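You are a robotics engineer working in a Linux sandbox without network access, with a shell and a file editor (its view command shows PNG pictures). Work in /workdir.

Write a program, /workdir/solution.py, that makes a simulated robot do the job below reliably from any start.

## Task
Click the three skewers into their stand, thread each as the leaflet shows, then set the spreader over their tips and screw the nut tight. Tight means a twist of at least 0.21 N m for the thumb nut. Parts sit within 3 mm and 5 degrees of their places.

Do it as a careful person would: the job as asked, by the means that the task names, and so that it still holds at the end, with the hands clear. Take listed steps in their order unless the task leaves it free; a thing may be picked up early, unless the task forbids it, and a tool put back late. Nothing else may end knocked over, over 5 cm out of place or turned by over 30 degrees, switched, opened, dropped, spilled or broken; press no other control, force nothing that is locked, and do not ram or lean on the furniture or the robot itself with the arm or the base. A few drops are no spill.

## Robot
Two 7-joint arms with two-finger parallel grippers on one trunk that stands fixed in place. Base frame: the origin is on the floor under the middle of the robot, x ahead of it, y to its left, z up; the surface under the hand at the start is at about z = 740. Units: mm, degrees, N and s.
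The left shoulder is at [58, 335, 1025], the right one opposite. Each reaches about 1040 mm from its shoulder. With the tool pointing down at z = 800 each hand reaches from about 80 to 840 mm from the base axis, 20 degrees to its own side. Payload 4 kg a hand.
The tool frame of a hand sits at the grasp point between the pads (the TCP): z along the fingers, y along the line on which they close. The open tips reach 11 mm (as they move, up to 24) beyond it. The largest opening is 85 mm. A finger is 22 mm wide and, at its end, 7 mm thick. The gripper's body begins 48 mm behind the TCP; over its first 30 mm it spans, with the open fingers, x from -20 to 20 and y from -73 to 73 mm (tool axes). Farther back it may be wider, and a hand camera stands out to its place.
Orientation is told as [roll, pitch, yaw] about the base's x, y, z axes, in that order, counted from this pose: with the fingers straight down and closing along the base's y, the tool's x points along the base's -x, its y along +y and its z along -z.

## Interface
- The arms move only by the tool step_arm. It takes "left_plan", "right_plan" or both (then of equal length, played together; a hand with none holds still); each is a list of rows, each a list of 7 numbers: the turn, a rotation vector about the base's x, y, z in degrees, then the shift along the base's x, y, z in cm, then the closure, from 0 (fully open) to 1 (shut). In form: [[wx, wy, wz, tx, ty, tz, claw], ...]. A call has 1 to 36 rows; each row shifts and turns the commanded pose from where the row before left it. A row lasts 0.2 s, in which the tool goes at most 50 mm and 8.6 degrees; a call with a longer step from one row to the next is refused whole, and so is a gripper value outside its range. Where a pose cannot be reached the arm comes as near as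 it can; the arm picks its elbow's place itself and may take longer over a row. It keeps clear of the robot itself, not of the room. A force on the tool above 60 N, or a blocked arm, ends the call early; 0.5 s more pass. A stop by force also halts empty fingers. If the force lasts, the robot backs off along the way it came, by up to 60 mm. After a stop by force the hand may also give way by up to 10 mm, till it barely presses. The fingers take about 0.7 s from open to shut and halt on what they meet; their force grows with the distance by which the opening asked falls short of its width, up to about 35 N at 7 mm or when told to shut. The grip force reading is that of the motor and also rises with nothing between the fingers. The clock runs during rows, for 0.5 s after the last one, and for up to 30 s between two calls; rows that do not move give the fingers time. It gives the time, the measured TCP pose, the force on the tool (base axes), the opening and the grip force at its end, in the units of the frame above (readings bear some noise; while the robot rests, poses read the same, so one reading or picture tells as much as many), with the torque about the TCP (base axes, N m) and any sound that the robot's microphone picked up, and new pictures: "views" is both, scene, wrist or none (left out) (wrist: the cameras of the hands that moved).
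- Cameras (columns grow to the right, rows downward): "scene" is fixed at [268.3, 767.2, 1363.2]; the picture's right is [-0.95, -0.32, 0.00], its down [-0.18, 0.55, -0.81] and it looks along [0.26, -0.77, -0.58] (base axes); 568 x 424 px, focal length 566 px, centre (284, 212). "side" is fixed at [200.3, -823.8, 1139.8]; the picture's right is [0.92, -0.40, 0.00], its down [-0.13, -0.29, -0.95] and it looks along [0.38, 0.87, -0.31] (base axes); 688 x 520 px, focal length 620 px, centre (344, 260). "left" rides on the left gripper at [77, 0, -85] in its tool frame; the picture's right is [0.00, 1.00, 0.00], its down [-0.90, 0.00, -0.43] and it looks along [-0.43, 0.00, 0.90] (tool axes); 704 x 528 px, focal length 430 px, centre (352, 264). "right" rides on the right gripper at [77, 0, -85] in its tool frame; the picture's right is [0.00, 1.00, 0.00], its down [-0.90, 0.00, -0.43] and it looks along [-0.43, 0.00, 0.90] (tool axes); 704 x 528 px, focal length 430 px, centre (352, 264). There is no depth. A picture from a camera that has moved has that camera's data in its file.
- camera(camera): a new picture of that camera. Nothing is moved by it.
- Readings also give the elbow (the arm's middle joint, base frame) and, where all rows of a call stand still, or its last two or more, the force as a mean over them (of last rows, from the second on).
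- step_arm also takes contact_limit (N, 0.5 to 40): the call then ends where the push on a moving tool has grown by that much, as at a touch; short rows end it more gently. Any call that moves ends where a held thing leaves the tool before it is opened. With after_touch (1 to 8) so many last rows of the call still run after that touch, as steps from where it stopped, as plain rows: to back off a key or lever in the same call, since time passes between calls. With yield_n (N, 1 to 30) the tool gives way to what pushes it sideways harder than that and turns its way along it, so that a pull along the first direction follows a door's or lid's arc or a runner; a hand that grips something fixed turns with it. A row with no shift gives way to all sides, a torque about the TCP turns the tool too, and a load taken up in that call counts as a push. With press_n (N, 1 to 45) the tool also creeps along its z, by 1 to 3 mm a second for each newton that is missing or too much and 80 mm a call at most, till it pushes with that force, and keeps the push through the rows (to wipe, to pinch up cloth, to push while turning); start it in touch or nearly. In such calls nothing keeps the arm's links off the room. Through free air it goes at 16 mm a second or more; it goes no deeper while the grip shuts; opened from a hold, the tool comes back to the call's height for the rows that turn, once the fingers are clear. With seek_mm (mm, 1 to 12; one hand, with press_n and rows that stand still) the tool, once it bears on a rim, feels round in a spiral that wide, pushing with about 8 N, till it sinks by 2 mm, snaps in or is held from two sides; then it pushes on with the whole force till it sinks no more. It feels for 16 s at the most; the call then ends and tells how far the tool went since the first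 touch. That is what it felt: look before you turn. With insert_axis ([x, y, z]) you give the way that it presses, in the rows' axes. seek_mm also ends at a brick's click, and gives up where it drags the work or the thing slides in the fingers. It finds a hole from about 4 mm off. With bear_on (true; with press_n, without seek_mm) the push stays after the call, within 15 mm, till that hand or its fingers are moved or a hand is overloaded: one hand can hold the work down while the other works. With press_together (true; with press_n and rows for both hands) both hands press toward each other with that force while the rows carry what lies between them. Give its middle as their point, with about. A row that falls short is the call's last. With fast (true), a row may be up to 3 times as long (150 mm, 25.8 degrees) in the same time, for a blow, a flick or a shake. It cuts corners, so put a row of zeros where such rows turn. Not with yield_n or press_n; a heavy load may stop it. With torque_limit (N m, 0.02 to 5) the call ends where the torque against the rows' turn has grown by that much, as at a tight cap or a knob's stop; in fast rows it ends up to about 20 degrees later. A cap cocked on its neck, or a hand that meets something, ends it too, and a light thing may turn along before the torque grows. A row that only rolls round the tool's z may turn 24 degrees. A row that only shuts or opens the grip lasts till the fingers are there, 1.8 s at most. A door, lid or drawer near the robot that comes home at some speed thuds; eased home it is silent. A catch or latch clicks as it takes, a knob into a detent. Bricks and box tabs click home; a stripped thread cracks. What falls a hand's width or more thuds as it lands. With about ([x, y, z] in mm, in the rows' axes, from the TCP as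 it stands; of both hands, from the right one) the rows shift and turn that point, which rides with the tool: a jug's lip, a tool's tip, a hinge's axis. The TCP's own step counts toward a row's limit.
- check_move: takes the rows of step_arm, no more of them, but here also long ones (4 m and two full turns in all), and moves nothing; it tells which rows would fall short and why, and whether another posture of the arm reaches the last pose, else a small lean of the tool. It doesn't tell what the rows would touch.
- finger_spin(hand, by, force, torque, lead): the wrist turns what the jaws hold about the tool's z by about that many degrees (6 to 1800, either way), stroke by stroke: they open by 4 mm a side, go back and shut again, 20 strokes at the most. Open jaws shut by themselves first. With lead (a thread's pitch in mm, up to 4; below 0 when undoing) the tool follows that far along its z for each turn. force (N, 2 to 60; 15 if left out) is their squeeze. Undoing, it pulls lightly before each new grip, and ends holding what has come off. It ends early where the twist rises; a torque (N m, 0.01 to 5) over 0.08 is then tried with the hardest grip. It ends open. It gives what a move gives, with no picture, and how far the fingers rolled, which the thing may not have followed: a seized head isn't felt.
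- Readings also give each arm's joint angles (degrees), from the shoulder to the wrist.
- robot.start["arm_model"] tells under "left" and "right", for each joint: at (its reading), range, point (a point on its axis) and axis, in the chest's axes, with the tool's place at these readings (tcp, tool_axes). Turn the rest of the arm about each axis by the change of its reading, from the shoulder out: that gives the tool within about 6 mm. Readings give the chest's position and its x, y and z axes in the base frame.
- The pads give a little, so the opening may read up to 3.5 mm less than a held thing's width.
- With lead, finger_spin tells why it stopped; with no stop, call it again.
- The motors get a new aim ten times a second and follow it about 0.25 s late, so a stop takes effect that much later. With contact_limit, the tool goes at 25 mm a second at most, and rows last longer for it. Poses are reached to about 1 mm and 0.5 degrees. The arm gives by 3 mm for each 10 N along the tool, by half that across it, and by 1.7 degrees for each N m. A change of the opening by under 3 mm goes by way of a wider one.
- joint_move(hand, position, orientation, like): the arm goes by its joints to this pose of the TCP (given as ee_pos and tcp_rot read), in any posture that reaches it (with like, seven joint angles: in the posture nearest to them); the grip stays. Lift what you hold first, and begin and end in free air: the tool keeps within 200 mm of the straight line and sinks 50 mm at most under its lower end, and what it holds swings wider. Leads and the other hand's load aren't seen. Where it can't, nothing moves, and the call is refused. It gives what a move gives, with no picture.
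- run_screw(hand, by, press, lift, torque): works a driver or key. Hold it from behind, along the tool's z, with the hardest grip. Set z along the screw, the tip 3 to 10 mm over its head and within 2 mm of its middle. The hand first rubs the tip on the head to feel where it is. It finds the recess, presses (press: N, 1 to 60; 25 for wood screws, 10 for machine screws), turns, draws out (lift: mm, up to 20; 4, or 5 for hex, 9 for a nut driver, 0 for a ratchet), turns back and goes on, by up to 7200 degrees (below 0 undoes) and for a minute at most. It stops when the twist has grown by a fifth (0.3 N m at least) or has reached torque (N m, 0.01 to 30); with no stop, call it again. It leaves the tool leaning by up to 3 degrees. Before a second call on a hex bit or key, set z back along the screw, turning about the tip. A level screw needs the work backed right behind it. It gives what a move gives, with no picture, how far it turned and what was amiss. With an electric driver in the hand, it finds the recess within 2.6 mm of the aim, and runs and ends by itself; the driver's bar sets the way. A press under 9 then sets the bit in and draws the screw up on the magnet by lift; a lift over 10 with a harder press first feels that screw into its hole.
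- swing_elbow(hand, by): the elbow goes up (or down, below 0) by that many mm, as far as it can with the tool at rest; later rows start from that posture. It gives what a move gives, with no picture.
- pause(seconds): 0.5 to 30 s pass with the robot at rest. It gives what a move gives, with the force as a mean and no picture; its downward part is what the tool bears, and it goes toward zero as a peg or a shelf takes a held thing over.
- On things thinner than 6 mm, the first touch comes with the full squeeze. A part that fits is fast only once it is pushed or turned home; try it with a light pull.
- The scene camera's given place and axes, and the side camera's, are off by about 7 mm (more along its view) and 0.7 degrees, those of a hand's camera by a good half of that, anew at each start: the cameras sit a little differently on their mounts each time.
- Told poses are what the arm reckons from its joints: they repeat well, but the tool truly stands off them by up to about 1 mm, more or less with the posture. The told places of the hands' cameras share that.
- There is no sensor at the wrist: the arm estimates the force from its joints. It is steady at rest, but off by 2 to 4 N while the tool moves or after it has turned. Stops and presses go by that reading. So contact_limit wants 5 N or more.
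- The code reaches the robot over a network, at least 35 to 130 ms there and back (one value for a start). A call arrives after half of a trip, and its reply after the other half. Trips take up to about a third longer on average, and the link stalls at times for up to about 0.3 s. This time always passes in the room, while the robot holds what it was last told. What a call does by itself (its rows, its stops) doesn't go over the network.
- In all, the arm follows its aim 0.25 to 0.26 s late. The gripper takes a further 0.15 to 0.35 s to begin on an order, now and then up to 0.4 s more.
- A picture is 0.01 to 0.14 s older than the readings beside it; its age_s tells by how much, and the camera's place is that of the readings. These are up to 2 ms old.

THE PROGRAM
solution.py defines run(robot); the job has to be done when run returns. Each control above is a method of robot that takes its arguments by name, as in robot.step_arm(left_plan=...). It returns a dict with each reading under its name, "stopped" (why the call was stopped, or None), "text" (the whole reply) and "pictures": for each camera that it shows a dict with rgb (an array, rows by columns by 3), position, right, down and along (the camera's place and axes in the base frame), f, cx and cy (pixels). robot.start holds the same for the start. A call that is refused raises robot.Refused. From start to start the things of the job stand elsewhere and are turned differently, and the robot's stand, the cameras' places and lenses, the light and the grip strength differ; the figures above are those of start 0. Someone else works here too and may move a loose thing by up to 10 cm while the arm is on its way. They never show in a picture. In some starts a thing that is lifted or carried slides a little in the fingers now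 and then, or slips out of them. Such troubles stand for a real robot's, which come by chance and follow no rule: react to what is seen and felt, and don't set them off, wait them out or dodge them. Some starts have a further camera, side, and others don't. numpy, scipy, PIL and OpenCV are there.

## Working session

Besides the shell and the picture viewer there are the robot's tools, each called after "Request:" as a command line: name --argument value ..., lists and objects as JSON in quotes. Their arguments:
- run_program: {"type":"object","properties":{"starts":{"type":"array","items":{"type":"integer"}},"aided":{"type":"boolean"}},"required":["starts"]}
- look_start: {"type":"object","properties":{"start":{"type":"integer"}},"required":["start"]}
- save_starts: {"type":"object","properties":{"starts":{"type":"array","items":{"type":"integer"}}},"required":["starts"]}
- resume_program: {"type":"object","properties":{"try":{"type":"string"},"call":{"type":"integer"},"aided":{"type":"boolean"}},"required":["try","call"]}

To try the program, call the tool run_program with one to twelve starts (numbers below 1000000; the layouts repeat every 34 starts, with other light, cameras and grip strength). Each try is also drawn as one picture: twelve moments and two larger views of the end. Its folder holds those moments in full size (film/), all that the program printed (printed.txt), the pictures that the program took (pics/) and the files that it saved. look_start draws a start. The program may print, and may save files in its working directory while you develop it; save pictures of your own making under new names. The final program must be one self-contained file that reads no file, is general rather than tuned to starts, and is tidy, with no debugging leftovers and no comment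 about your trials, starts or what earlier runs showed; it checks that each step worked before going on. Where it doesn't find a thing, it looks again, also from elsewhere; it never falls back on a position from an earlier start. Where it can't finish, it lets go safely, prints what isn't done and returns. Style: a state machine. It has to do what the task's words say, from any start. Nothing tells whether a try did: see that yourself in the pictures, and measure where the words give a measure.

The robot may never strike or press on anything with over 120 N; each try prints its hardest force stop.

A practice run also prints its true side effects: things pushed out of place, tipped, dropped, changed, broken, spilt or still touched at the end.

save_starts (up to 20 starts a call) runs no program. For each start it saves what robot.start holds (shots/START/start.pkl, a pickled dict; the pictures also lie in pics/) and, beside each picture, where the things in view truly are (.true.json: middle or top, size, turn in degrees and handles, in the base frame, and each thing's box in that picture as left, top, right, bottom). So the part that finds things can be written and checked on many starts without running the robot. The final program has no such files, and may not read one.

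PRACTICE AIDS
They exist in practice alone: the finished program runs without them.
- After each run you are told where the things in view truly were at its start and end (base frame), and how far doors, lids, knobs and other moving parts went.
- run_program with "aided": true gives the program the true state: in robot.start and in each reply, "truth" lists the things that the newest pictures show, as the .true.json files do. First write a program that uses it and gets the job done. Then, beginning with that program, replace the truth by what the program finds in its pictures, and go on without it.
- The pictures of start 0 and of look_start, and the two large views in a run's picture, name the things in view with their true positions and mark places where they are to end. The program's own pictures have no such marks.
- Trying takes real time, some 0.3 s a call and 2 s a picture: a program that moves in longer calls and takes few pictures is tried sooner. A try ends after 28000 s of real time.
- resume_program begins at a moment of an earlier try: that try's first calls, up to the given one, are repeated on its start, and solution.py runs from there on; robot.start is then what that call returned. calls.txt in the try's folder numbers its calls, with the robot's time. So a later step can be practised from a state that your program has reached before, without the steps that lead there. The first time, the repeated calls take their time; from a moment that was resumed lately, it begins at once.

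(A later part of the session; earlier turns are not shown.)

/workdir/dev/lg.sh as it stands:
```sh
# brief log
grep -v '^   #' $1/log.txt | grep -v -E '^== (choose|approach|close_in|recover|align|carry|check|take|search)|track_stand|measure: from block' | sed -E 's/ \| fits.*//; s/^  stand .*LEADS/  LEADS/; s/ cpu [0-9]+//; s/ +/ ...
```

Request:
run_program --starts '[306,309,311,313,316,317,321,322,325,327,330,334]' --aided true

```text
start 306: the program ran to its end; ended at 965 s after 346 calls; force stops 0; side effects: none; picture: runs/015_start306/film.png
truly, at the start (base frame, mm): skewer stand middle [581.0, 50.0, 817.0], turned -90.0 degrees; sausage round middle [362.0, 175.0, 750.0], turned 7.0 degrees; sausage round middle [429.0, -69.0, 750.0], turned -59.0 degrees; sausage round middle [504.0, 235.0, 756.0], turned -27.0 degrees; green pepper square middle [443.0, 122.0, 745.0], turned -179.0 degrees; green pepper square middle [621.0, 192.0, 751.0], turned 79.0 degrees; green pepper square middle [400.0, 285.0, 745.0], turned 18.0 degrees; curled shrimp middle [313.0, -33.0, 747.0], turned -19.0 degrees; curled shrimp middle [613.0, -137.0, 753.0], turned -61.0 degrees; curled shrimp middle [427.0, 52.0, 747.0], turned 80.0 degrees; red onion square middle [817.0, -274.0, 746.0], turned 115.0 degrees; red onion square middle [487.0, -213.0, 746.0], turned 22.0 degrees; red onion square middle [511.0, -69.0, 752.0], turned 30.0 degrees; cherry tomato middle [715.0, -137.0, 758.0], turned 69.0 degrees; cherry tomato middle [397.0, -134.0, 752.0], turned 64.0 degrees; cherry tomato middle [699.0, -71.0, 758.0], turned -81.0 degrees
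truly, at the end (base frame, mm): skewer stand middle [581.0, 50.0, 817.0], turned -90.0 degrees; sausage round middle [554.0, 96.0, 778.0], turned -2.0 degrees; sausage round middle [554.0, 6.0, 778.0], turned -83.0 degrees; sausage round middle [633.0, 50.0, 778.0], turned 5.0 degrees; green pepper square middle [633.0, 50.0, 794.0], turned -90.0 degrees; green pepper square middle [554.0, 96.0, 794.0], turned 29.0 degrees; green pepper square middle [555.0, 5.0, 794.0], turned -30.0 degrees; curled shrimp middle [552.0, 3.0, 806.0], turned 148.0 degrees; curled shrimp middle [636.0, 51.0, 806.0], turned -86.0 degrees; curled shrimp middle [555.0, 97.0, 806.0], turned 25.0 degrees; red onion square middle [555.0, 95.0, 818.0], turned -152.0 degrees; red onion square middle [555.0, 5.0, 817.0], turned 62.0 degrees; red onion square middle [632.0, 50.0, 818.0], turned 89.0 degrees; cherry tomato middle [633.0, 50.0, 836.0], turned 40.0 degrees; cherry tomato middle [555.0, 5.0, 836.0], turned 63.0 degrees; cherry tomato middle [555.0, 95.0, 836.0], turned -4.0 degrees
The skewers are threaded, the spreader is on and the nut is tight.

start 309: the program ran to its end; ended at 996 s after 350 calls; force stops 0; side effects: none; picture: runs/015_start309/film.png
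truly, at the start (base frame, mm): skewer stand middle [631.0, 100.0, 817.0], turned -90.0 degrees; sausage round middle [618.0, 243.0, 756.0], turned -67.0 degrees; sausage round middle [397.0, 169.0, 750.0], turned -164.0 degrees; sausage round middle [605.0, 298.0, 756.0], turned -2.0 degrees; green pepper square middle [478.0, 306.0, 745.0], turned 167.0 degrees; green pepper square middle [677.0, 296.0, 751.0], turned -90.0 degrees; green pepper square middle [470.0, 178.0, 745.0], turned 113.0 degrees; curled shrimp middle [400.0, -75.0, 747.0], turned 141.0 degrees; curled shrimp middle [555.0, -19.0, 753.0], turned 86.0 degrees; curled shrimp middle [430.0, 24.0, 747.0], turned -167.0 degrees; red onion square middle [679.0, -188.0, 746.0], turned 29.0 degrees; red onion square middle [765.0, -198.0, 746.0], turned 160.0 degrees; red onion square middle [553.0, -101.0, 752.0], turned -26.0 degrees; cherry tomato middle [747.0, -68.0, 758.0], turned 2.0 degrees; cherry tomato middle [471.0, -59.0, 752.0], turned 153.0 degrees; cherry tomato middle [819.0, -211.0, 752.0], turned 127.0 degrees
truly, at the end (base frame, mm): skewer stand middle [631.0, 100.0, 817.0], turned -90.0 degrees; sausage round middle [604.0, 146.0, 778.0], turned -61.0 degrees; sausage round middle [604.0, 55.0, 778.0], turned -118.0 degrees; sausage round middle [684.0, 100.0, 778.0], turned 5.0 degrees; green pepper square middle [605.0, 146.0, 794.0], turned 120.0 degrees; green pepper square middle [683.0, 99.0, 794.0], turned -82.0 degrees; green pepper square middle [605.0, 55.0, 794.0], turned -119.0 degrees; curled shrimp middle [603.0, 54.0, 806.0], turned 144.0 degrees; curled shrimp middle [605.0, 147.0, 806.0], turned 29.0 degrees; curled shrimp middle [685.0, 100.0, 806.0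], turned -86.0 degrees; red onion square middle [605.0, 145.0, 818.0], turned 27.0 degrees; red onion square middle [605.0, 56.0, 818.0], turned -119.0 degrees; red onion square middle [683.0, 100.0, 818.0], turned 89.0 degrees; cherry tomato middle [605.0, 145.0, 836.0], turned -28.0 degrees; cherry tomato middle [683.0, 100.0, 836.0], turned -146.0 degrees; cherry tomato middle [606.0, 55.0, 836.0], turned -144.0 degrees
The skewers are threaded, the spreader is on and the nut is tight.

start 311: the program ran to its end; ended at 1179 s after 432 calls; force stops 0; side effects: none; picture: runs/015_start311/film.png
truly, at the start (base frame, mm): skewer stand middle [641.0, 50.0, 817.0], turned -95.0 degrees; sausage round middle [441.0, 11.0, 750.0], turned -171.0 degrees; sausage round middle [441.0, 234.0, 750.0], turned -126.0 degrees; sausage round middle [576.0, 174.0, 756.0], turned -90.0 degrees; green pepper square middle [598.0, -144.0, 751.0], turned -16.0 degrees; green pepper square middle [677.0, 246.0, 751.0], turned -90.0 degrees; green pepper square middle [633.0, 189.0, 751.0], turned -176.0 degrees; curled shrimp middle [528.0, -108.0, 752.0], turned -132.0 degrees; curled shrimp middle [793.0, -257.0, 747.0], turned 163.0 degrees; curled shrimp middle [513.0, -43.0, 747.0], turned -98.0 degrees; red onion square middle [684.0, -127.0, 752.0], turned 51.0 degrees; red onion square middle [437.0, 79.0, 746.0], turned 154.0 degrees; red onion square middle [518.0, -214.0, 746.0], turned -157.0 degrees; cherry tomato middle [718.0, -257.0, 752.0], turned -172.0 degrees; cherry tomato middle [629.0, -241.0, 752.0], turned -131.0 degrees; cherry tomato middle [807.0, -170.0, 758.0], turned 164.0 degrees
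truly, at the end (base frame, mm): skewer stand middle [640.0, 51.0, 817.0], turned -95.0 degrees; sausage round middle [691.0, 46.0, 778.0], turned 173.0 degrees; sausage round middle [609.0, 8.0, 778.0], turned -65.0 degrees; sausage round middle [618.0, 97.0, 778.0], turned -101.0 degrees; green pepper square middle [619.0, 98.0, 794.0], turned 24.0 degrees; green pepper square middle [692.0, 45.0, 794.0], turned -96.0 degrees; green pepper square middle [609.0, 7.0, 794.0], turned -122.0 degrees; curled shrimp middle [619.0, 95.0, 806.0], turned -112.0 degrees; curled shrimp middle [608.0, 7.0, 806.0], turned 141.0 degrees; curled shrimp middle [694.0, 47.0, 806.0], turned -87.0 degrees; red onion square middle [618.0, 98.0, 817.0], turned 24.0 degrees; red onion square middle [692.0, 46.0, 818.0], turned 175.0 degrees; red onion square middle [610.0, 9.0, 818.0], turned -124.0 degrees; cherry tomato middle [691.0, 46.0, 836.0], turned 172.0 degrees; cherry tomato middle [617.0, 98.0, 836.0], turned -106.0 degrees; cherry tomato middle [611.0, 8.0, 836.0], turned -170.0 degrees
Setback: the pepper left the fingers.
Setback: the nut left the fingers.
The skewers are threaded, the spreader is on and the nut is tight.

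start 313: the program ran to its end; ended at 969 s after 354 calls; force stops 0; side effects: none; picture: runs/015_start313/film.png
truly, at the start (base frame, mm): skewer stand middle [581.0, 50.0, 817.0], turned -90.0 degrees; sausage round middle [479.0, -80.0, 756.0], turned 41.0 degrees; sausage round middle [431.0, 84.0, 750.0], turned 50.0 degrees; sausage round middle [398.0, 281.0, 750.0], turned -140.0 degrees; green pepper square middle [499.0, 188.0, 751.0], turned 113.0 degrees; green pepper square middle [627.0, 246.0, 751.0], turned -90.0 degrees; green pepper square middle [627.0, 184.0, 751.0], turned -81.0 degrees; curled shrimp middle [383.0, -82.0, 747.0], turned 69.0 degrees; curled shrimp middle [695.0, -237.0, 747.0], turned -38.0 degrees; curled shrimp middle [747.0, -99.0, 753.0], turned 63.0 degrees; red onion square middle [617.0, -99.0, 752.0], turned 8.0 degrees; red onion square middle [428.0, 200.0, 746.0], turned -127.0 degrees; red onion square middle [578.0, -211.0, 746.0], turned -130.0 degrees; cherry tomato middle [761.0, -215.0, 752.0], turned -161.0 degrees; cherry tomato middle [485.0, -153.0, 758.0], turned -159.0 degrees; cherry tomato middle [575.0, 163.0, 758.0], turned -88.0 degrees
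truly, at the end (base frame, mm): skewer stand middle [581.0, 50.0, 817.0], turned -90.0 degrees; sausage round middle [554.0, 5.0, 778.0], turned 126.0 degrees; sausage round middle [633.0, 50.0, 778.0], turned 47.0 degrees; sausage round middle [554.0, 95.0, 778.0], turned -170.0 degrees; green pepper square middle [556.0, 4.0, 794.0], turned 61.0 degrees; green pepper square middle [633.0, 51.0, 794.0], turned -91.0 degrees; green pepper square middle [554.0, 96.0, 794.0], turned -151.0 degrees; curled shrimp middle [554.0, 99.0, 806.0], turned 34.0 degrees; curled shrimp middle [635.0, 51.0, 806.0], turned -86.0 degrees; curled shrimp middle [552.0, 3.0, 806.0], turned 156.0 degrees; red onion square middle [632.0, 50.0, 818.0], turned 90.0 degrees; red onion square middle [555.0, 95.0, 817.0], turned -151.0 degrees; red onion square middle [555.0, 5.0, 817.0], turned -118.0 degrees; cherry tomato middle [632.0, 50.0, 836.0], turned -177.0 degrees; cherry tomato middle [555.0, 6.0, 836.0], turned -142.0 degrees; cherry tomato middle [555.0, 95.0, 836.0], turned -71.0 degrees
The skewers are threaded, the spreader is on and the nut is tight.

start 316: the program ran to its end; ended at 1050 s after 379 calls; force stops 0; side effects: none; picture: runs/015_start316/film.png
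truly, at the start (base frame, mm): skewer stand middle [581.0, 50.0, 817.0], turned -90.0 degrees; sausage round middle [404.0, 310.0, 750.0], turned -98.0 degrees; sausage round middle [501.0, 256.0, 756.0], turned 66.0 degrees; sausage round middle [359.0, 166.0, 750.0], turned 40.0 degrees; green pepper square middle [624.0, 247.0, 751.0], turned -91.0 degrees; green pepper square middle [563.0, 264.0, 751.0], turned -10.0 degrees; green pepper square middle [634.0, 186.0, 751.0], turned -80.0 degrees; curled shrimp middle [457.0, -200.0, 747.0], turned -143.0 degrees; curled shrimp middle [423.0, 8.0, 747.0], turned -18.0 degrees; curled shrimp middle [676.0, -165.0, 752.0], turned 20.0 degrees; red onion square middle [546.0, -223.0, 746.0], turned -106.0 degrees; red onion square middle [389.0, -119.0, 746.0], turned -159.0 degrees; red onion square middle [450.0, 90.0, 746.0], turned 31.0 degrees; cherry tomato middle [682.0, -282.0, 752.0], turned 61.0 degrees; cherry tomato middle [791.0, -272.0, 752.0], turned -91.0 degrees; cherry tomato middle [643.0, -69.0, 758.0], turned -12.0 degrees
truly, at the end (base frame, mm): skewer stand middle [581.0, 50.0, 817.0], turned -90.0 degrees; sausage round middle [555.0, 95.0, 778.0], turned -99.0 degrees; sausage round middle [633.0, 50.0, 778.0], turned 87.0 degrees; sausage round middle [555.0, 4.0, 778.0], turned -3.0 degrees; green pepper square middle [633.0, 49.0, 794.0], turned -91.0 degrees; green pepper square middle [555.0, 94.0, 794.0], turned -61.0 degrees; green pepper square middle [554.0, 5.0, 794.0], turned 149.0 degrees; curled shrimp middle [555.0, 98.0, 806.0], turned 38.0 degrees; curled shrimp middle [635.0, 48.0, 806.0], turned -88.0 degrees; curled shrimp middle [553.0, 4.0, 806.0], turned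 146.0 degrees; red onion square middle [555.0, 5.0, 818.0], turned -31.0 degrees; red onion square middle [556.0, 95.0, 818.0], turned -153.0 degrees; red onion square middle [634.0, 49.0, 818.0], turned 88.0 degrees; cherry tomato middle [555.0, 5.0, 836.0], turned 60.0 degrees; cherry tomato middle [556.0, 95.0, 836.0], turned -15.0 degrees; cherry tomato middle [633.0, 49.0, 836.0], turned -47.0 degrees
Setback: the fingers did not get hold of the shrimp.
The skewers are threaded, the spreader is on and the nut is tight.

start 317: the program ran to its end; ended at 1920 s after 781 calls; force stops 0; side effects: none; picture: runs/015_start317/film.png
truly, at the start (base frame, mm): skewer stand middle [581.0, 0.0, 817.0], turned -90.0 degrees; sausage round middle [458.0, -73.0, 750.0], turned -41.0 degrees; sausage round middle [370.0, 143.0, 750.0], turned -26.0 degrees; sausage round middle [565.0, 186.0, 756.0], turned -104.0 degrees; green pepper square middle [386.0, 13.0, 745.0], turned 104.0 degrees; green pepper square middle [406.0, 254.0, 745.0], turned -96.0 degrees; green pepper square middle [714.0, -121.0, 751.0], turned -61.0 degrees; curled shrimp middle [401.0, -146.0, 747.0], turned -172.0 degrees; curled shrimp middle [724.0, -295.0, 747.0], turned -60.0 degrees; curled shrimp middle [530.0, -131.0, 753.0], turned 44.0 degrees; red onion square middle [484.0, -266.0, 746.0], turned -62.0 degrees; red onion square middle [553.0, -266.0, 746.0], turned 7.0 degrees; red onion square middle [638.0, -182.0, 752.0], turned 26.0 degrees; cherry tomato middle [398.0, -70.0, 752.0], turned 49.0 degrees; cherry tomato middle [654.0, -297.0, 752.0], turned -7.0 degrees; cherry tomato middle [546.0, -321.0, 752.0], turned -130.0 degrees
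truly, at the end (base frame, mm): skewer stand middle [581.0, 0.0, 817.0], turned -90.0 degrees; sausage round middle [556.0, -45.0, 778.0], turned -31.0 degrees; sausage round middle [555.0, 46.0, 778.0], turned -26.0 degrees; sausage round middle [633.0, 0.0, 778.0], turned -103.0 degrees; green pepper square middle [554.0, 45.0, 794.0], turned 118.0 degrees; green pepper square middle [555.0, -45.0, 794.0], turned 148.0 degrees; green pepper square middle [633.0, 0.0, 794.0], turned -91.0 degrees; curled shrimp middle [552.0, -46.0, 806.0], turned 151.0 degrees; curled shrimp middle [634.0, 0.0, 806.0], turned -87.0 degrees; curled shrimp middle [555.0, 47.0, 806.0], turned 24.0 degrees; red onion square middle [555.0, 45.0, 818.0], turned 30.0 degrees; red onion square middle [556.0, -44.0, 817.0], turned -31.0 degrees; red onion square middle [632.0, 0.0, 818.0], turned 0.0 degrees; cherry tomato middle [555.0, 45.0, 836.0], turned 153.0 degrees; cherry tomato middle [633.0, 1.0, 836.0], turned -23.0 degrees; cherry tomato middle [556.0, -45.0, 836.0], turned -135.0 degrees
Setback: the skewer did not click in.
Setback: the sausage is not where it was seen.
Setback: the nut left the fingers.
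Setback: the nut left the fingers.
Setback: the fingers did not get hold of the nut.
Setback: the fingers did not get hold of the nut.
Setback: the nut left the fingers.
Setback: the nut left the fingers.
Setback: the right arm was stopped: stopped in row 2 (right hand): the held thing left the tool; the commanded pose is now the measured one.
Setback: the fingers did not get hold of the nut.
Setback: the nut left the fingers.
Setback: the nut left the fingers.
DEV CAP
Not done: nut (1)

start 321: the program ran to its end; ended at 1074 s after 376 calls; force stops 0; side effects: none; picture: runs/015_start321/film.png
truly, at the start (base frame, mm): skewer stand middle [631.0, 0.0, 817.0], turned -90.0 degrees; sausage round middle [486.0, 35.0, 750.0], turned 176.0 degrees; sausage round middle [574.0, 200.0, 756.0], turned -58.0 degrees; sausage round middle [428.0, -44.0, 750.0], turned 82.0 degrees; green pepper square middle [390.0, 116.0, 745.0], turned -25.0 degrees; green pepper square middle [665.0, 124.0, 751.0], turned 179.0 degrees; green pepper square middle [453.0, 201.0, 745.0], turned -173.0 degrees; curled shrimp middle [670.0, -126.0, 753.0], turned 120.0 degrees; curled shrimp middle [471.0, -172.0, 747.0], turned 169.0 degrees; curled shrimp middle [461.0, -110.0, 747.0], turned 83.0 degrees; red onion square middle [753.0, -111.0, 752.0], turned -8.0 degrees; red onion square middle [631.0, 187.0, 752.0], turned -115.0 degrees; red onion square middle [565.0, -199.0, 752.0], turned -171.0 degrees; cherry tomato middle [830.0, -272.0, 752.0], turned 150.0 degrees; cherry tomato middle [526.0, -275.0, 752.0], turned -108.0 degrees; cherry tomato middle [689.0, -295.0, 752.0], turned -126.0 degrees
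truly, at the end (base frame, mm): skewer stand middle [631.0, 0.0, 817.0], turned -90.0 degrees; sausage round middle [682.0, 0.0, 778.0], turned 95.0 degrees; sausage round middle [606.0, 45.0, 778.0], turned -69.0 degrees; sausage round middle [604.0, -45.0, 778.0], turned 91.0 degrees; green pepper square middle [605.0, -46.0, 794.0], turned -32.0 degrees; green pepper square middle [682.0, 0.0, 794.0], turned -91.0 degrees; green pepper square middle [604.0, 45.0, 794.0], turned 120.0 degrees; curled shrimp middle [601.0, -47.0, 806.0], turned 147.0 degrees; curled shrimp middle [685.0, 1.0, 806.0], turned -84.0 degrees; curled shrimp middle [605.0, 47.0, 806.0], turned 26.0 degrees; red onion square middle [683.0, 1.0, 818.0], turned 2.0 degrees; red onion square middle [604.0, 46.0, 818.0], turned -152.0 degrees; red onion square middle [604.0, -44.0, 817.0], turned -118.0 degrees; cherry tomato middle [605.0, -45.0, 836.0], turned -169.0 degrees; cherry tomato middle [605.0, 45.0, 836.0], turned 42.0 degrees; cherry tomato middle [682.0, 0.0, 836.0], turned -156.0 degrees
Setback: the sausage is not where it was seen.
The skewers are threaded, the spreader is on and the nut is tight.

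start 322: the program ran to its end; ended at 1134 s after 413 calls; force stops 0; side effects: none; picture: runs/015_start322/film.png
truly, at the start (base frame, mm): skewer stand middle [581.0, 100.0, 817.0], turned -90.0 degrees; sausage round middle [423.0, 37.0, 750.0], turned 119.0 degrees; sausage round middle [461.0, 164.0, 750.0], turned -76.0 degrees; sausage round middle [519.0, 318.0, 756.0], turned 176.0 degrees; green pepper square middle [355.0, 237.0, 745.0], turned -137.0 degrees; green pepper square middle [620.0, 237.0, 751.0], turned 13.0 degrees; green pepper square middle [403.0, 389.0, 745.0], turned 141.0 degrees; curled shrimp middle [666.0, -196.0, 747.0], turned -125.0 degrees; curled shrimp middle [373.0, -87.0, 747.0], turned -79.0 degrees; curled shrimp middle [500.0, -72.0, 753.0], turned 85.0 degrees; red onion square middle [433.0, 106.0, 746.0], turned 171.0 degrees; red onion square middle [456.0, -220.0, 746.0], turned 157.0 degrees; red onion square middle [815.0, -156.0, 746.0], turned -26.0 degrees; cherry tomato middle [597.0, -39.0, 758.0], turned -84.0 degrees; cherry tomato middle [689.0, -26.0, 758.0], turned 0.0 degrees; cherry tomato middle [539.0, -18.0, 758.0], turned -12.0 degrees
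truly, at the end (base frame, mm): skewer stand middle [581.0, 100.0, 817.0], turned -90.0 degrees; sausage round middle [634.0, 100.0, 778.0], turned 122.0 degrees; sausage round middle [555.0, 56.0, 778.0], turned -82.0 degrees; sausage round middle [553.0, 146.0, 778.0], turned -179.0 degrees; green pepper square middle [554.0, 56.0, 794.0], turned 148.0 degrees; green pepper square middle [633.0, 101.0, 794.0], turned 88.0 degrees; green pepper square middle [554.0, 146.0, 794.0], turned 121.0 degrees; curled shrimp middle [553.0, 55.0, 806.0], turned 137.0 degrees; curled shrimp middle [635.0, 99.0, 806.0], turned -94.0 degrees; curled shrimp middle [555.0, 148.0, 806.0], turned 27.0 degrees; red onion square middle [633.0, 100.0, 818.0], turned -178.0 degrees; red onion square middle [554.0, 146.0, 818.0], turned -151.0 degrees; red onion square middle [555.0, 55.0, 818.0], turned -31.0 degrees; cherry tomato middle [554.0, 145.0, 836.0], turned -54.0 degrees; cherry tomato middle [632.0, 101.0, 836.0], turned 42.0 degrees; cherry tomato middle [555.0, 55.0, 836.0], turned -14.0 degrees
Setback: the fingers did not get hold of the shrimp.
Setback: the nut left the fingers.
Setback: the right arm was stopped: stopped in row 1 (right hand): the held thing left the tool; the commanded pose is now the measured one.
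The skewers are threaded, the spreader is on and the nut is tight.

start 325: the program ran to its end; ended at 1048 s after 389 calls; force stops 0; side effects: none; picture: runs/015_start325/film.png
truly, at the start (base frame, mm): skewer stand middle [586.0, -51.0, 817.0], turned -86.0 degrees; sausage round middle [397.0, 150.0, 750.0], turned 89.0 degrees; sausage round middle [422.0, 26.0, 750.0], turned -44.0 degrees; sausage round middle [624.0, 82.0, 756.0], turned 1.0 degrees; green pepper square middle [502.0, 102.0, 751.0], turned 174.0 degrees; green pepper square middle [599.0, 150.0, 751.0], turned -124.0 degrees; green pepper square middle [350.0, -46.0, 745.0], turned -9.0 degrees; curled shrimp middle [747.0, -211.0, 753.0], turned -112.0 degrees; curled shrimp middle [490.0, -311.0, 747.0], turned -154.0 degrees; curled shrimp middle [777.0, -323.0, 747.0], turned -179.0 degrees; red onion square middle [670.0, -308.0, 746.0], turned 81.0 degrees; red onion square middle [693.0, -203.0, 752.0], turned 171.0 degrees; red onion square middle [594.0, -188.0, 752.0], turned 36.0 degrees; cherry tomato middle [416.0, -41.0, 752.0], turned -136.0 degrees; cherry tomato middle [372.0, -187.0, 752.0], turned 165.0 degrees; cherry tomato middle [556.0, -271.0, 758.0], turned 111.0 degrees
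truly, at the end (base frame, mm): skewer stand middle [586.0, -51.0, 817.0], turned -86.0 degrees; sausage round middle [557.0, -7.0, 778.0], turned 76.0 degrees; sausage round middle [637.0, -47.0, 778.0], turned -46.0 degrees; sausage round middle [563.0, -97.0, 778.0], turned 8.0 degrees; green pepper square middle [556.0, -7.0, 794.0], turned 124.0 degrees; green pepper square middle [562.0, -98.0, 794.0], turned -115.0 degrees; green pepper square middle [637.0, -46.0, 794.0], turned 4.0 degrees; curled shrimp middle [640.0, -48.0, 806.0], turned -86.0 degrees; curled shrimp middle [556.0, -5.0, 806.0], turned 35.0 degrees; curled shrimp middle [560.0, -99.0, 806.0], turned 157.0 degrees; red onion square middle [563.0, -97.0, 818.0], turned 65.0 degrees; red onion square middle [557.0, -8.0, 817.0], turned -56.0 degrees; red onion square middle [637.0, -47.0, 818.0], turned 5.0 degrees; cherry tomato middle [637.0, -47.0, 836.0], turned 170.0 degrees; cherry tomato middle [556.0, -8.0, 836.0], turned 122.0 degrees; cherry tomato middle [563.0, -97.0, 836.0], turned 130.0 degrees
Setback: the fingers did not get hold of the pepper.
The skewers are threaded, the spreader is on and the nut is tight.

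start 327: the program ran to its end; ended at 965 s after 354 calls; force stops 0; side effects: none; picture: runs/015_start327/film.png
truly, at the start (base frame, mm): skewer stand middle [631.0, 50.0, 817.0], turned -90.0 degrees; sausage round middle [537.0, 192.0, 756.0], turned 177.0 degrees; sausage round middle [511.0, -26.0, 750.0], turned -64.0 degrees; sausage round middle [396.0, 79.0, 750.0], turned -16.0 degrees; green pepper square middle [681.0, 263.0, 751.0], turned 106.0 degrees; green pepper square middle [608.0, 246.0, 751.0], turned -124.0 degrees; green pepper square middle [460.0, 294.0, 745.0], turned -3.0 degrees; curled shrimp middle [449.0, -70.0, 747.0], turned -172.0 degrees; curled shrimp middle [697.0, -81.0, 753.0], turned 59.0 degrees; curled shrimp middle [376.0, -78.0, 747.0], turned 48.0 degrees; red onion square middle [471.0, 127.0, 746.0], turned 88.0 degrees; red onion square middle [684.0, -144.0, 752.0], turned 6.0 degrees; red onion square middle [650.0, -222.0, 746.0], turned -75.0 degrees; cherry tomato middle [890.0, -237.0, 752.0], turned -174.0 degrees; cherry tomato middle [520.0, -258.0, 752.0], turned 20.0 degrees; cherry tomato middle [576.0, -90.0, 758.0], turned -76.0 degrees
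truly, at the end (base frame, mm): skewer stand middle [602.0, 41.0, 817.0], turned -90.0 degrees; sausage round middle [654.0, 40.0, 778.0], turned 173.0 degrees; sausage round middle [576.0, -3.0, 778.0], turned -17.0 degrees; sausage round middle [576.0, 85.0, 778.0], turned -19.0 degrees; green pepper square middle [575.0, -4.0, 794.0], turned -29.0 degrees; green pepper square middle [654.0, 40.0, 794.0], turned -91.0 degrees; green pepper square middle [576.0, 85.0, 794.0], turned -61.0 degrees; curled shrimp middle [656.0, 41.0, 806.0], turned -89.0 degrees; curled shrimp middle [574.0, -5.0, 806.0], turned 143.0 degrees; curled shrimp middle [577.0, 89.0, 806.0], turned 24.0 degrees; red onion square middle [654.0, 40.0, 818.0], turned 89.0 degrees; red onion square middle [576.0, 86.0, 818.0], turned 121.0 degrees; red onion square middle [577.0, -4.0, 817.0], turned -29.0 degrees; cherry tomato middle [576.0, -5.0, 836.0], turned -115.0 degrees; cherry tomato middle [576.0, 85.0, 836.0], turned 172.0 degrees; cherry tomato middle [654.0, 40.0, 836.0], turned -136.0 degrees
The skewers are threaded, the spreader is on and the nut is tight.

start 330: the program ran to its end; ended at 1835 s after 623 calls; force stops 0; side effects: skewer rack tipped; picture: runs/015_start330/film.png
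truly, at the start (base frame, mm): skewer stand middle [631.0, -100.0, 817.0], turned -90.0 degrees; sausage round middle [678.0, 92.0, 756.0], turned -80.0 degrees; sausage round middle [599.0, -232.0, 756.0], turned 37.0 degrees; sausage round middle [589.0, 106.0, 756.0], turned -115.0 degrees; green pepper square middle [776.0, 50.0, 751.0], turned -10.0 degrees; green pepper square middle [401.0, 157.0, 745.0], turned 132.0 degrees; green pepper square middle [677.0, 34.0, 751.0], turned -81.0 degrees; curled shrimp middle [473.0, -204.0, 747.0], turned -39.0 degrees; curled shrimp middle [455.0, -345.0, 747.0], turned 143.0 degrees; curled shrimp middle [701.0, -462.0, 747.0], turned -107.0 degrees; red onion square middle [670.0, -221.0, 752.0], turned 50.0 degrees; red onion square middle [561.0, -353.0, 746.0], turned 167.0 degrees; red onion square middle [562.0, -290.0, 752.0], turned 113.0 degrees; cherry tomato middle [499.0, -120.0, 752.0], turned -152.0 degrees; cherry tomato middle [647.0, -397.0, 752.0], turned -130.0 degrees; cherry tomato middle [759.0, -265.0, 758.0], turned -65.0 degrees
truly, at the end (base frame, mm): skewer stand middle [631.0, -99.0, 817.0], turned -89.0 degrees; sausage round middle [604.0, -53.0, 778.0], turned 158.0 degrees; sausage round middle [683.0, -99.0, 778.0], turned 80.0 degrees; sausage round middle [605.0, -145.0, 778.0], turned -130.0 degrees; green pepper square middle [605.0, -54.0, 794.0], turned -60.0 degrees; green pepper square middle [605.0, -145.0, 794.0], turned 150.0 degrees; green pepper square middle [684.0, -98.0, 794.0], turned -90.0 degrees; curled shrimp middle [685.0, -98.0, 806.0], turned -87.0 degrees; curled shrimp middle [604.0, -53.0, 806.0], turned 28.0 degrees; curled shrimp middle [608.0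, -145.0, 806.0], turned -73.0 degrees; red onion square middle [605.0, -55.0, 818.0], turned 29.0 degrees; red onion square middle [606.0, -144.0, 818.0], turned 150.0 degrees; red onion square middle [683.0, -99.0, 818.0], turned 89.0 degrees; cherry tomato middle [605.0, -144.0, 836.0], turned -137.0 degrees; cherry tomato middle [604.0, -55.0, 836.0], turned -160.0 degrees; cherry tomato middle [683.0, -99.0, 836.0], turned -96.0 degrees
Setback: the skewer did not click in.
Setback: the skewer did not click in.
Setback: the fingers did not get hold of the skewer.
Setback: the skewer did not click in.
Setback: the fingers did not get hold of the skewer.
Setback: the fingers met something above the skewer.
Setback: the skewer left the fingers.
Setback: the fingers did not get hold of the skewer.
The skewers are threaded, the spreader is on and the nut is tight.

start 334: the program ran to its end; ended at 957 s after 346 calls; force stops 0; side effects: none; picture: runs/015_start334/film.png
truly, at the start (base frame, mm): skewer stand middle [545.0, 2.0, 817.0], turned -1.0 degrees; sausage round middle [402.0, 2.0, 750.0], turned 173.0 degrees; sausage round middle [626.0, 150.0, 756.0], turned -53.0 degrees; sausage round middle [531.0, 211.0, 756.0], turned -61.0 degrees; green pepper square middle [417.0, -59.0, 745.0], turned -133.0 degrees; green pepper square middle [337.0, 244.0, 745.0], turned 149.0 degrees; green pepper square middle [408.0, 134.0, 745.0], turned 69.0 degrees; curled shrimp middle [495.0, -267.0, 747.0], turned -92.0 degrees; curled shrimp middle [562.0, -190.0, 753.0], turned 112.0 degrees; curled shrimp middle [417.0, -146.0, 747.0], turned 157.0 degrees; red onion square middle [567.0, -132.0, 752.0], turned -55.0 degrees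; red onion square middle [504.0, -165.0, 752.0], turned -10.0 degrees; red onion square middle [563.0, -311.0, 746.0], turned -138.0 degrees; cherry tomato middle [524.0, 150.0, 758.0], turned 21.0 degrees; cherry tomato middle [731.0, -310.0, 752.0], turned -36.0 degrees; cherry tomato middle [646.0, -286.0, 752.0], turned 75.0 degrees
truly, at the end (base frame, mm): skewer stand middle [545.0, 2.0, 817.0], turned -1.0 degrees; sausage round middle [499.0, -23.0, 778.0], turned -130.0 degrees; sausage round middle [589.0, -24.0, 778.0], turned -63.0 degrees; sausage round middle [545.0, 54.0, 778.0], turned -84.0 degrees; green pepper square middle [590.0, -26.0, 794.0], turned -125.0 degrees; green pepper square middle [500.0, -23.0, 794.0], turned -150.0 degrees; green pepper square middle [547.0, 55.0, 794.0], turned -4.0 degrees; curled shrimp middle [591.0, -26.0, 806.0], turned -121.0 degrees; curled shrimp middle [496.0, -24.0, 806.0], turned 118.0 degrees; curled shrimp middle [548.0, 58.0, 806.0], turned -4.0 degrees; red onion square middle [590.0, -25.0, 818.0], turned -124.0 degrees; red onion square middle [546.0, 54.0, 817.0], turned 89.0 degrees; red onion square middle [500.0, -23.0, 817.0], turned -149.0 degrees; cherry tomato middle [500.0, -23.0, 836.0], turned 47.0 degrees; cherry tomato middle [546.0, 54.0, 836.0], turned 5.0 degrees; cherry tomato middle [589.0, -25.0, 836.0], turned 71.0 degrees
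The skewers are threaded, the spreader is on and the nut is tight.
```

```bash
cd /workdir && sh dev/lg.sh runs/015_start317 | awk '/\[19 nut\]/{f=1} f' | head -120
```

```text
== set_down [19 nut]
 grasp right cost 6.11 [ 790.3 -307.9 769.1] yaw 165.0 lean 20.0 to -15 open 54.9 thing [ 793.1 -308.7 747.6] yaw -89.9 lean 0.0 hold z 21.5 
 measure: from nut [ 792.4 -309.5 748. ] yaw -1.0 lean 0.3 s0.87 TRUE -> [ 792.8 -309.5 748. ] yaw -1.4 lean 0.0
 grasp right cost 6.03 [ 790. -308.7 769.5] yaw 165.0 lean 20.0 to -15 open 54.9 thing [ 792.8 -309.5 748. ] yaw -1.4 lean 0.0 hold z 21.5 
== set_down [19 nut]
 grasp right cost 7.09 [ 789.4 -310.4 769.3] yaw -165.0 lean 20.0 to 15 open 54.9 thing [ 792.2 -309.6 747.8] yaw 0.0 lean 0.0 hold z 21.5 
 measure: from nut [ 792. -310.1 748. ] yaw -0.6 lean 0.2 s0.76 TRUE -> [ 792.2 -310. 748. ] yaw 1.8 lean 0.0
 grasp right cost 7.03 [ 789.4 -310.7 769.5] yaw -165.0 lean 20.0 to 15 open 54.9 thing [ 792.2 -310. 748. ] yaw 1.8 lean 0.0 hold z 21.5 
== set_down [19 nut]
 grasp right cost 8.27 [ 790.1 -311.3 769.3] yaw -135.0 lean 20.0 to 45 open 54.9 thing [ 792.1 -309.3 747.8] yaw -0.2 lean 0.0 hold z 21.5 
 measure: from nut [ 792.1 -310. 748. ] yaw -1.8 lean 0.5 s0.89 TRUE -> [ 791.9 -309.5 748. ] yaw -1.8 lean 0.0
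 grasp right cost 8.21 [ 789.9 -311.5 769.5] yaw -135.0 lean 20.0 to 45 open 54.9 thing [ 791.9 -309.5 748. ] yaw -1.8 lean 0.0 hold z 21.5 
== set_down [19 nut]
!! SETBACK the nut left the fingers
 LEADS
 grasp right cost 19.84 [ 748.3 -348.1 761.9] yaw 105.0 lean 60.0 to -75 open 55 thing [ 751.6 -360.6 747.9] yaw -177.4 lean 0.7 hold z -13.8 MAKESHIFT w29 
 measure: from nut [ 752.6 -359.9 748.9] yaw -178.2 lean 0.3 s0.88 TRUE -> [ 752.8 -360.6 748. ] yaw -179.0 lean 0.0
 grasp right cost 19.63 [ 749.4 -348.1 762. ] yaw 105.0 lean 60.0 to -75 open 55 thing [ 752.8 -360.6 748. ] yaw -179.0 lean 0.0 hold z -14.0 MAKESHIFT w29 
== set_down [19 nut]
 grasp right cost 0.28 [ 424.1 -294.2 776.2] yaw -135.0 lean 0.0 open 54.9 thing [ 424.1 -294.2 755.9] yaw -105.0 lean 0.0 hold z 20.3 
 measure: from nut [ 425.3 -300.8 754.5] yaw 52.4 lean 89.3 to -127 s0.83 TRUE -> [ 425.3 -300.6 754.3] yaw 52.2 lean 89.6 to -127
 grasp right cost 12.06 [ 414.1 -315.3 764.9] yaw 52.8 lean 39.6 to 53 open 54.9 thing [ 425.3 -300.6 754.3] yaw 52.2 lean 89.6 to -127 hold z 18.6 
== set_down [19 nut]
 grasp right cost 9.33 [ 788. -308.9 770.9] yaw 135.0 lean 30.0 to -45 open 54.9 thing [ 791.2 -312.1 749.7] yaw -60.0 lean 0.0 hold z 21.2 
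 measure: from nut [ 791.3 -312.2 747.9] yaw 0.8 lean 0.2 s0.89 TRUE -> [ 791.2 -312.5 748. ] yaw 1.1 lean 0.0
 grasp right cost 9.28 [ 787.9 -309.2 769.2] yaw 135.0 lean 30.0 to -45 open 54.9 thing [ 791.2 -312.5 748. ] yaw 1.1 lean 0.0 hold z 21.2 
== set_down [19 nut]
 grasp right cost 11.73 [ 790. -314.1 768.7] yaw -105.0 lean 30.0 to 75 open 54.9 thing [ 791.2 -309.6 747.6] yaw 90.2 lean 0.0 hold z 21.2 
 measure: from nut [ 790.9 -310.6 747.9] yaw -3.0 lean 0.4 s0.92 TRUE -> [ 790.9 -310.2 748. ] yaw -3.2 lean 0.0
 grasp right cost 11.66 [ 789.7 -314.6 769.2] yaw -105.0 lean 30.0 to 75 open 54.9 thing [ 790.9 -310.2 748. ] yaw -3.2 lean 0.0 hold z 21.2 
== set_down [19 nut]
 grasp right cost 13.10 [ 789.2 -310. 769.3] yaw -165.0 lean 20.0 to 15 open 54.9 thing [ 792. -309.3 747.7] yaw -30.0 lean 0.0 hold z 21.5 
 measure: from nut [ 791.8 -309. 748. ] yaw -0.8 lean 0.2 s0.77 TRUE -> [ 791. -309.2 747.5] yaw -3.3 lean 3.6
 grasp right cost 13.13 [ 789.5 -310.2 769.2] yaw -165.0 lean 16.9 to 20 open 54.9 thing [ 791. -309.2 747.5] yaw -3.3 lean 3.6 hold z 21.5 
== set_down [19 nut]
!! SETBACK the nut left the fingers
 LEADS
 grasp right cost 14.08 [ 788. -308.3 769.5] yaw 165.0 lean 19.9 to -15 open 54.9 thing [ 790.7 -309. 748. ] yaw -2.8 lean 0.2 hold z 21.5 
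 measure: from nut [ 791.2 -309. 748. ] yaw -2.0 lean 0.2 s0.86 TRUE -> [ 791.1 -308.9 748. ] yaw -1.6 lean 0.0
 grasp right cost 14.03 [ 788.3 -308.1 769.5] yaw 165.0 lean 20.0 to -15 open 54.9 thing [ 791.1 -308.9 748. ] yaw -1.6 lean 0.0 hold z 21.5 
== set_down [19 nut]
 grasp right cost 15.33 [ 791.5 -306.8 769.4] yaw 105.0 lean 20.0 to -75 open 54.9 thing [ 792.2 -309.6 747.9] yaw -0.0 lean 0.0 hold z 21.5 
 measure: from nut [ 792.6 -309.3 748. ] yaw 1.0 lean 0.3 s0.93 TRUE -> [ 792.2 -309. 748. ] yaw -0.1 lean 0.0
 grasp right cost 15.20 [ 791.5 -306.2 769.5] yaw 105.0 lean 20.0 to -75 open 54.9 thing [ 792.2 -309. 748. ] yaw -0.1 lean 0.0 hold z 21.5 
== set_down [19 nut]
 grasp right cost 16.34 [ 789.3 -306.7 768.6] yaw 135.0 lean 30.0 to -45 open 54.9 thing [ 792.5 -310. 747.5] yaw 60.1 lean 0.0 hold z 21.2 
 measure: from nut [ 792.4 -309.7 747.9] yaw -2.9 lean 0.2 s0.90 TRUE -> [ 792.4 -309.6 748. ] yaw -2.8 lean 0.0
 grasp right cost 16.28 [ 789.2 -306.4 769.2] yaw 135.0 lean 30.0 to -45 open 54.9 thing [ 792.4 -309.6 748. ] yaw -2.8 lean 0.0 hold z 21.2 
== set_down [19 nut]
 grasp right cost 17.25 [ 790.7 -311.6 772.7] yaw -135.0 lean 20.0 to 45 open 54.9 thing [ 792.8 -309.6 751.1] yaw 90.0 lean 0.0 hold z 21.5 
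 measure: from nut [ 792.2 -310. 748. ] yaw -0.6 lean 0.5 s0.87 TRUE -> [ 792.3 -309.7 748. ] yaw -1.5 lean 0.0
 grasp right cost 17.21 [ 790.2 -311.8 769.5] yaw -135.0 lean 20.0 to 45 open 54.9 thing [ 792.3 -309.7 748. ] yaw -1.5 lean 0.0 hold z 21.5 
== set_down [19 nut]
 grasp right cost 19.60 [ 785.5 -336.5 767.8] yaw -105.0 lean 45.0 to 75 open 54 thing [ 792.8 -309.4 750.9] yaw -60.0 lean 0.0 hold z 17.0 MAKESHIFT w28 
 measure: from nut [ 792.4 -310.2 747.9] yaw 0.2 lean 0.2 s0.89 TRUE -> [ 792.4 -309.7 748. ] yaw 0.7 lean 0.0
 grasp right cost 19.40 [ 785.2 -336.8 765. ] yaw -105.0 lean 45.0 to 75 open 55 thing [ 792.4 -309.7 748. ] yaw 0.7 lean 0.0 hold z 17.0 MAKESHIFT w29 
!! SETBACK the fingers did not get hold of the nut
 LEADS
 grasp right cost 15.35 [ 771.5 -287.1 769.6] yaw 150.0 lean 30.0 to -30 open 55 thing [ 793.1 -299.5 748. ] yaw 0.5 lean 0.1 hold z 21.6 MAKESHIFT w29 
 measure: from nut [ 793.7 -299.2 747.9] yaw 0.7 lean 0.2 s0.90 TRUE -> [ 793.8 -299.4 748. ] yaw 0.6 lean 0.0
 grasp right cost 15.26 [ 772.2 -286.9 769.7] yaw 150.0 lean 30.0 to -30 open 55 thing [ 793.8 -299.4 748. ] yaw 0.6 lean 0.0 hold z 21.7 MAKESHIFT w29 
!! SETBACK the fingers did not get hold of the nut
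 LEADS
 grasp right cost 17.97 [ 790.1 -281.1 769.6] yaw 120.0 lean 30.0 to -60 open 55 thing [ 802.6 -302.7 748. ] yaw 0.2 lean 0.1 hold z 21.7 MAKESHIFT w29 
 measure: from nut [ 803.5 -302.2 747.9] yaw -0.2 lean 0.2 s0.90 TRUE -> [ 803.6 -302.4 748. ] yaw -0.3 lean 0.0
 grasp right cost 17.85 [ 791.1 -280.7 769.7] yaw 120.0 lean 30.0 to -60 open 55 thing [ 803.6 -302.4 748. ] yaw -0.3 lean 0.0 hold z 21.7 MAKESHIFT w29 
!! SETBACK the nut left the fingers
 LEADS
 grasp right cost 20.10 [ 804.1 -315.3 769.5] yaw -165.0 lean 20.1 to 15 open 54.9 thing [ 806.9 -314.5 748. ] yaw -0.8 lean 0.1 hold z 21.5 
 measure: from nut [ 807.1 -314.5 748. ] yaw -0.7 lean 0.3 s0.77 TRUE -> [ 807.2 -314.5 748. ] yaw -4.1 lean 0.0
 grasp right cost 20.06 [ 804.4 -315.3 769.5] yaw -165.0 lean 20.0 to 15 open 54.9 thing [ 807.2 -314.5 748. ] yaw -4.1 lean 0.0 hold z 21.5 
== set_down [19 nut]
 grasp right cost 20.98 [ 792. -312.1 768.9] yaw -105.0 lean 20.0 to 75 open 54.9 thing [ 792.8 -309.3 747.4] yaw 0.1 lean 0.0 hold z 21.5 
 measure: from nut [ 792.9 -309.9 747.9] yaw 0.3 lean 0.1 s0.87 TRUE -> [ 792.8 -309.7 748. ] yaw -0.9 lean 0.0
 grasp right cost 20.86 [ 792.1 -312.5 769.5] yaw -105.0 lean 20.0 to 75 open 54.9 thing [ 792.8 -309.7 748. ] yaw -0.9 lean 0.0 hold z 21.5 
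== set_down [19 nut]
!! SETBACK the nut left the fingers
!! SETBACK the right arm was stopped: stopped in row 2 (right hand): the held thing left the tool; the commanded pose is now the measured one
 LEADS
 grasp right cost 22.08 [ 792.4 -310.4 769.5] yaw 165.0 lean 19.9 to -14 open 54.9 thing [ 795.2 -311.1 748. ] yaw -1.9 lean 0.2 hold z 21.5 
 measure: from nut [ 795.2 -310.9 748. ] yaw -0.3 lean 0.3 s0.87 TRUE -> [ 795.4 -311. 748. ] yaw 0.5 lean 0.0
 grasp right cost 22.03 [ 792.6 -310.2 769.5] yaw 165.0 lean 20.0 to -15 open 54.9 thing [ 795.4 -311. 748. ] yaw 0.5 lean 0.0 hold z 21.5 
== set_down [19 nut]
 grasp right cost 19.28 [ 767.9 -323.4 764.9] yaw -150.0 lean 45.0 to 30 open 55 thing [ 792.1 -309.5 748. ] yaw -0.1 lean 0.0 hold z 17.0 MAKESHIFT w29 
 measure: from nut [ 792.4 -309.7 747.9] yaw 3.3 lean 0.1 s0.87 TRUE -> [ 792.7 -309.8 748. ] yaw 3.5 lean 0.0
 grasp right cost 23.70 [ 790.6 -311.8 769.5] yaw -135.0 lean 20.0 to 45 open 54.9 thing [ 792.7 -309.8 748. ] yaw 3.5 lean 0.0 hold z 21.5 
== set_down [19 nut]
 grasp right cost 24.34 [ 789.5 -306.3 768.6] yaw 135.0 lean 30.0 to -45 open 54.9 thing [ 792.7 -309.5 747.5] yaw -60.1 lean 0.0 hold z 21.2 
 measure: from nut [ 792.2 -308.9 747.9] yaw 0.3 lean 0.2 s0.90 TRUE -> [ 792.2 -309.4 748. ] yaw 0.4 lean 0.0
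 grasp right cost 23.14 [ 764.2 -309.4 765. ] yaw -180.0 lean 45.0 to -0 open 55 thing [ 792.2 -309.4 748. ] yaw 0.4 lean 0.0 hold z 17.0 MAKESHIFT w29 
!! SETBACK the fingers did not get hold of the nut
 LEADS
 grasp right cost 24.41 [ 799.5 -306.5 769.1] yaw 135.0 lean 30.0 to -45 open 54.9 thing [ 802.7 -309.7 747.9] yaw 0.7 lean 0.0 hold z 21.2 
 measure: from nut [ 803.1 -309.3 747.9] yaw 1.8 lean 0.2 s0.89 TRUE -> [ 803.2 -309.4 748. ] yaw 1.8 lean 0.0
 grasp right cost 24.30 [ 799.9 -306.2 769.2] yaw 135.0 lean 30.0 to -45 open 54.9 thing [ 803.2 -309.4 748. ] yaw 1.8 lean 0.0 hold z 21.2 
== set_down [19 nut]
 grasp right cost 18.47 [ 771.6 -329.6 764.9] yaw -135.0 lean 45.0 to 45 open 54 thing [ 791.3 -309.9 748. ] yaw 89.9 lean 0.0 hold z 17.0 MAKESHIFT w28 
 measure: from nut [ 791. -310.2 747.9] yaw -0.7 lean 0.3 s0.86 TRUE -> [ 791.2 -310.2 748. ] yaw -1.0 lean 0.0
 grasp right cost 18.45 [ 771.4 -330. 765. ] yaw -135.0 lean 45.0 to 45 open 55 thing [ 791.2 -310.2 748. ] yaw -1.0 lean 0.0 hold z 17.0 MAKESHIFT w29 
!! SETBACK the nut left the fingers
 LEADS
 grasp right cost 26.97 [ 795.2 -305.9 769.1] yaw -105.0 lean 30.3 to 75 open 54.9 thing [ 796.4 -301.3 748. ] yaw 1.2 lean 0.3 hold z 21.2 
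 measure: from nut [ 797.8 -302.1 748. ] yaw 4.4 lean 0.4 s0.92 TRUE -> [ 797.4 -302.2 748. ] yaw 4.1 lean 0.0
 grasp right cost 22.50 [ 783.5 -278. 765. ] yaw 120.0 lean 45.0 to -60 open 55 thing [ 797.4 -302.2 748. ] yaw 4.1 lean 0.0 hold z 17.0 MAKESHIFT w29 
!! SETBACK the nut left the fingers
 LEADS
== give_up [19 nut]
```

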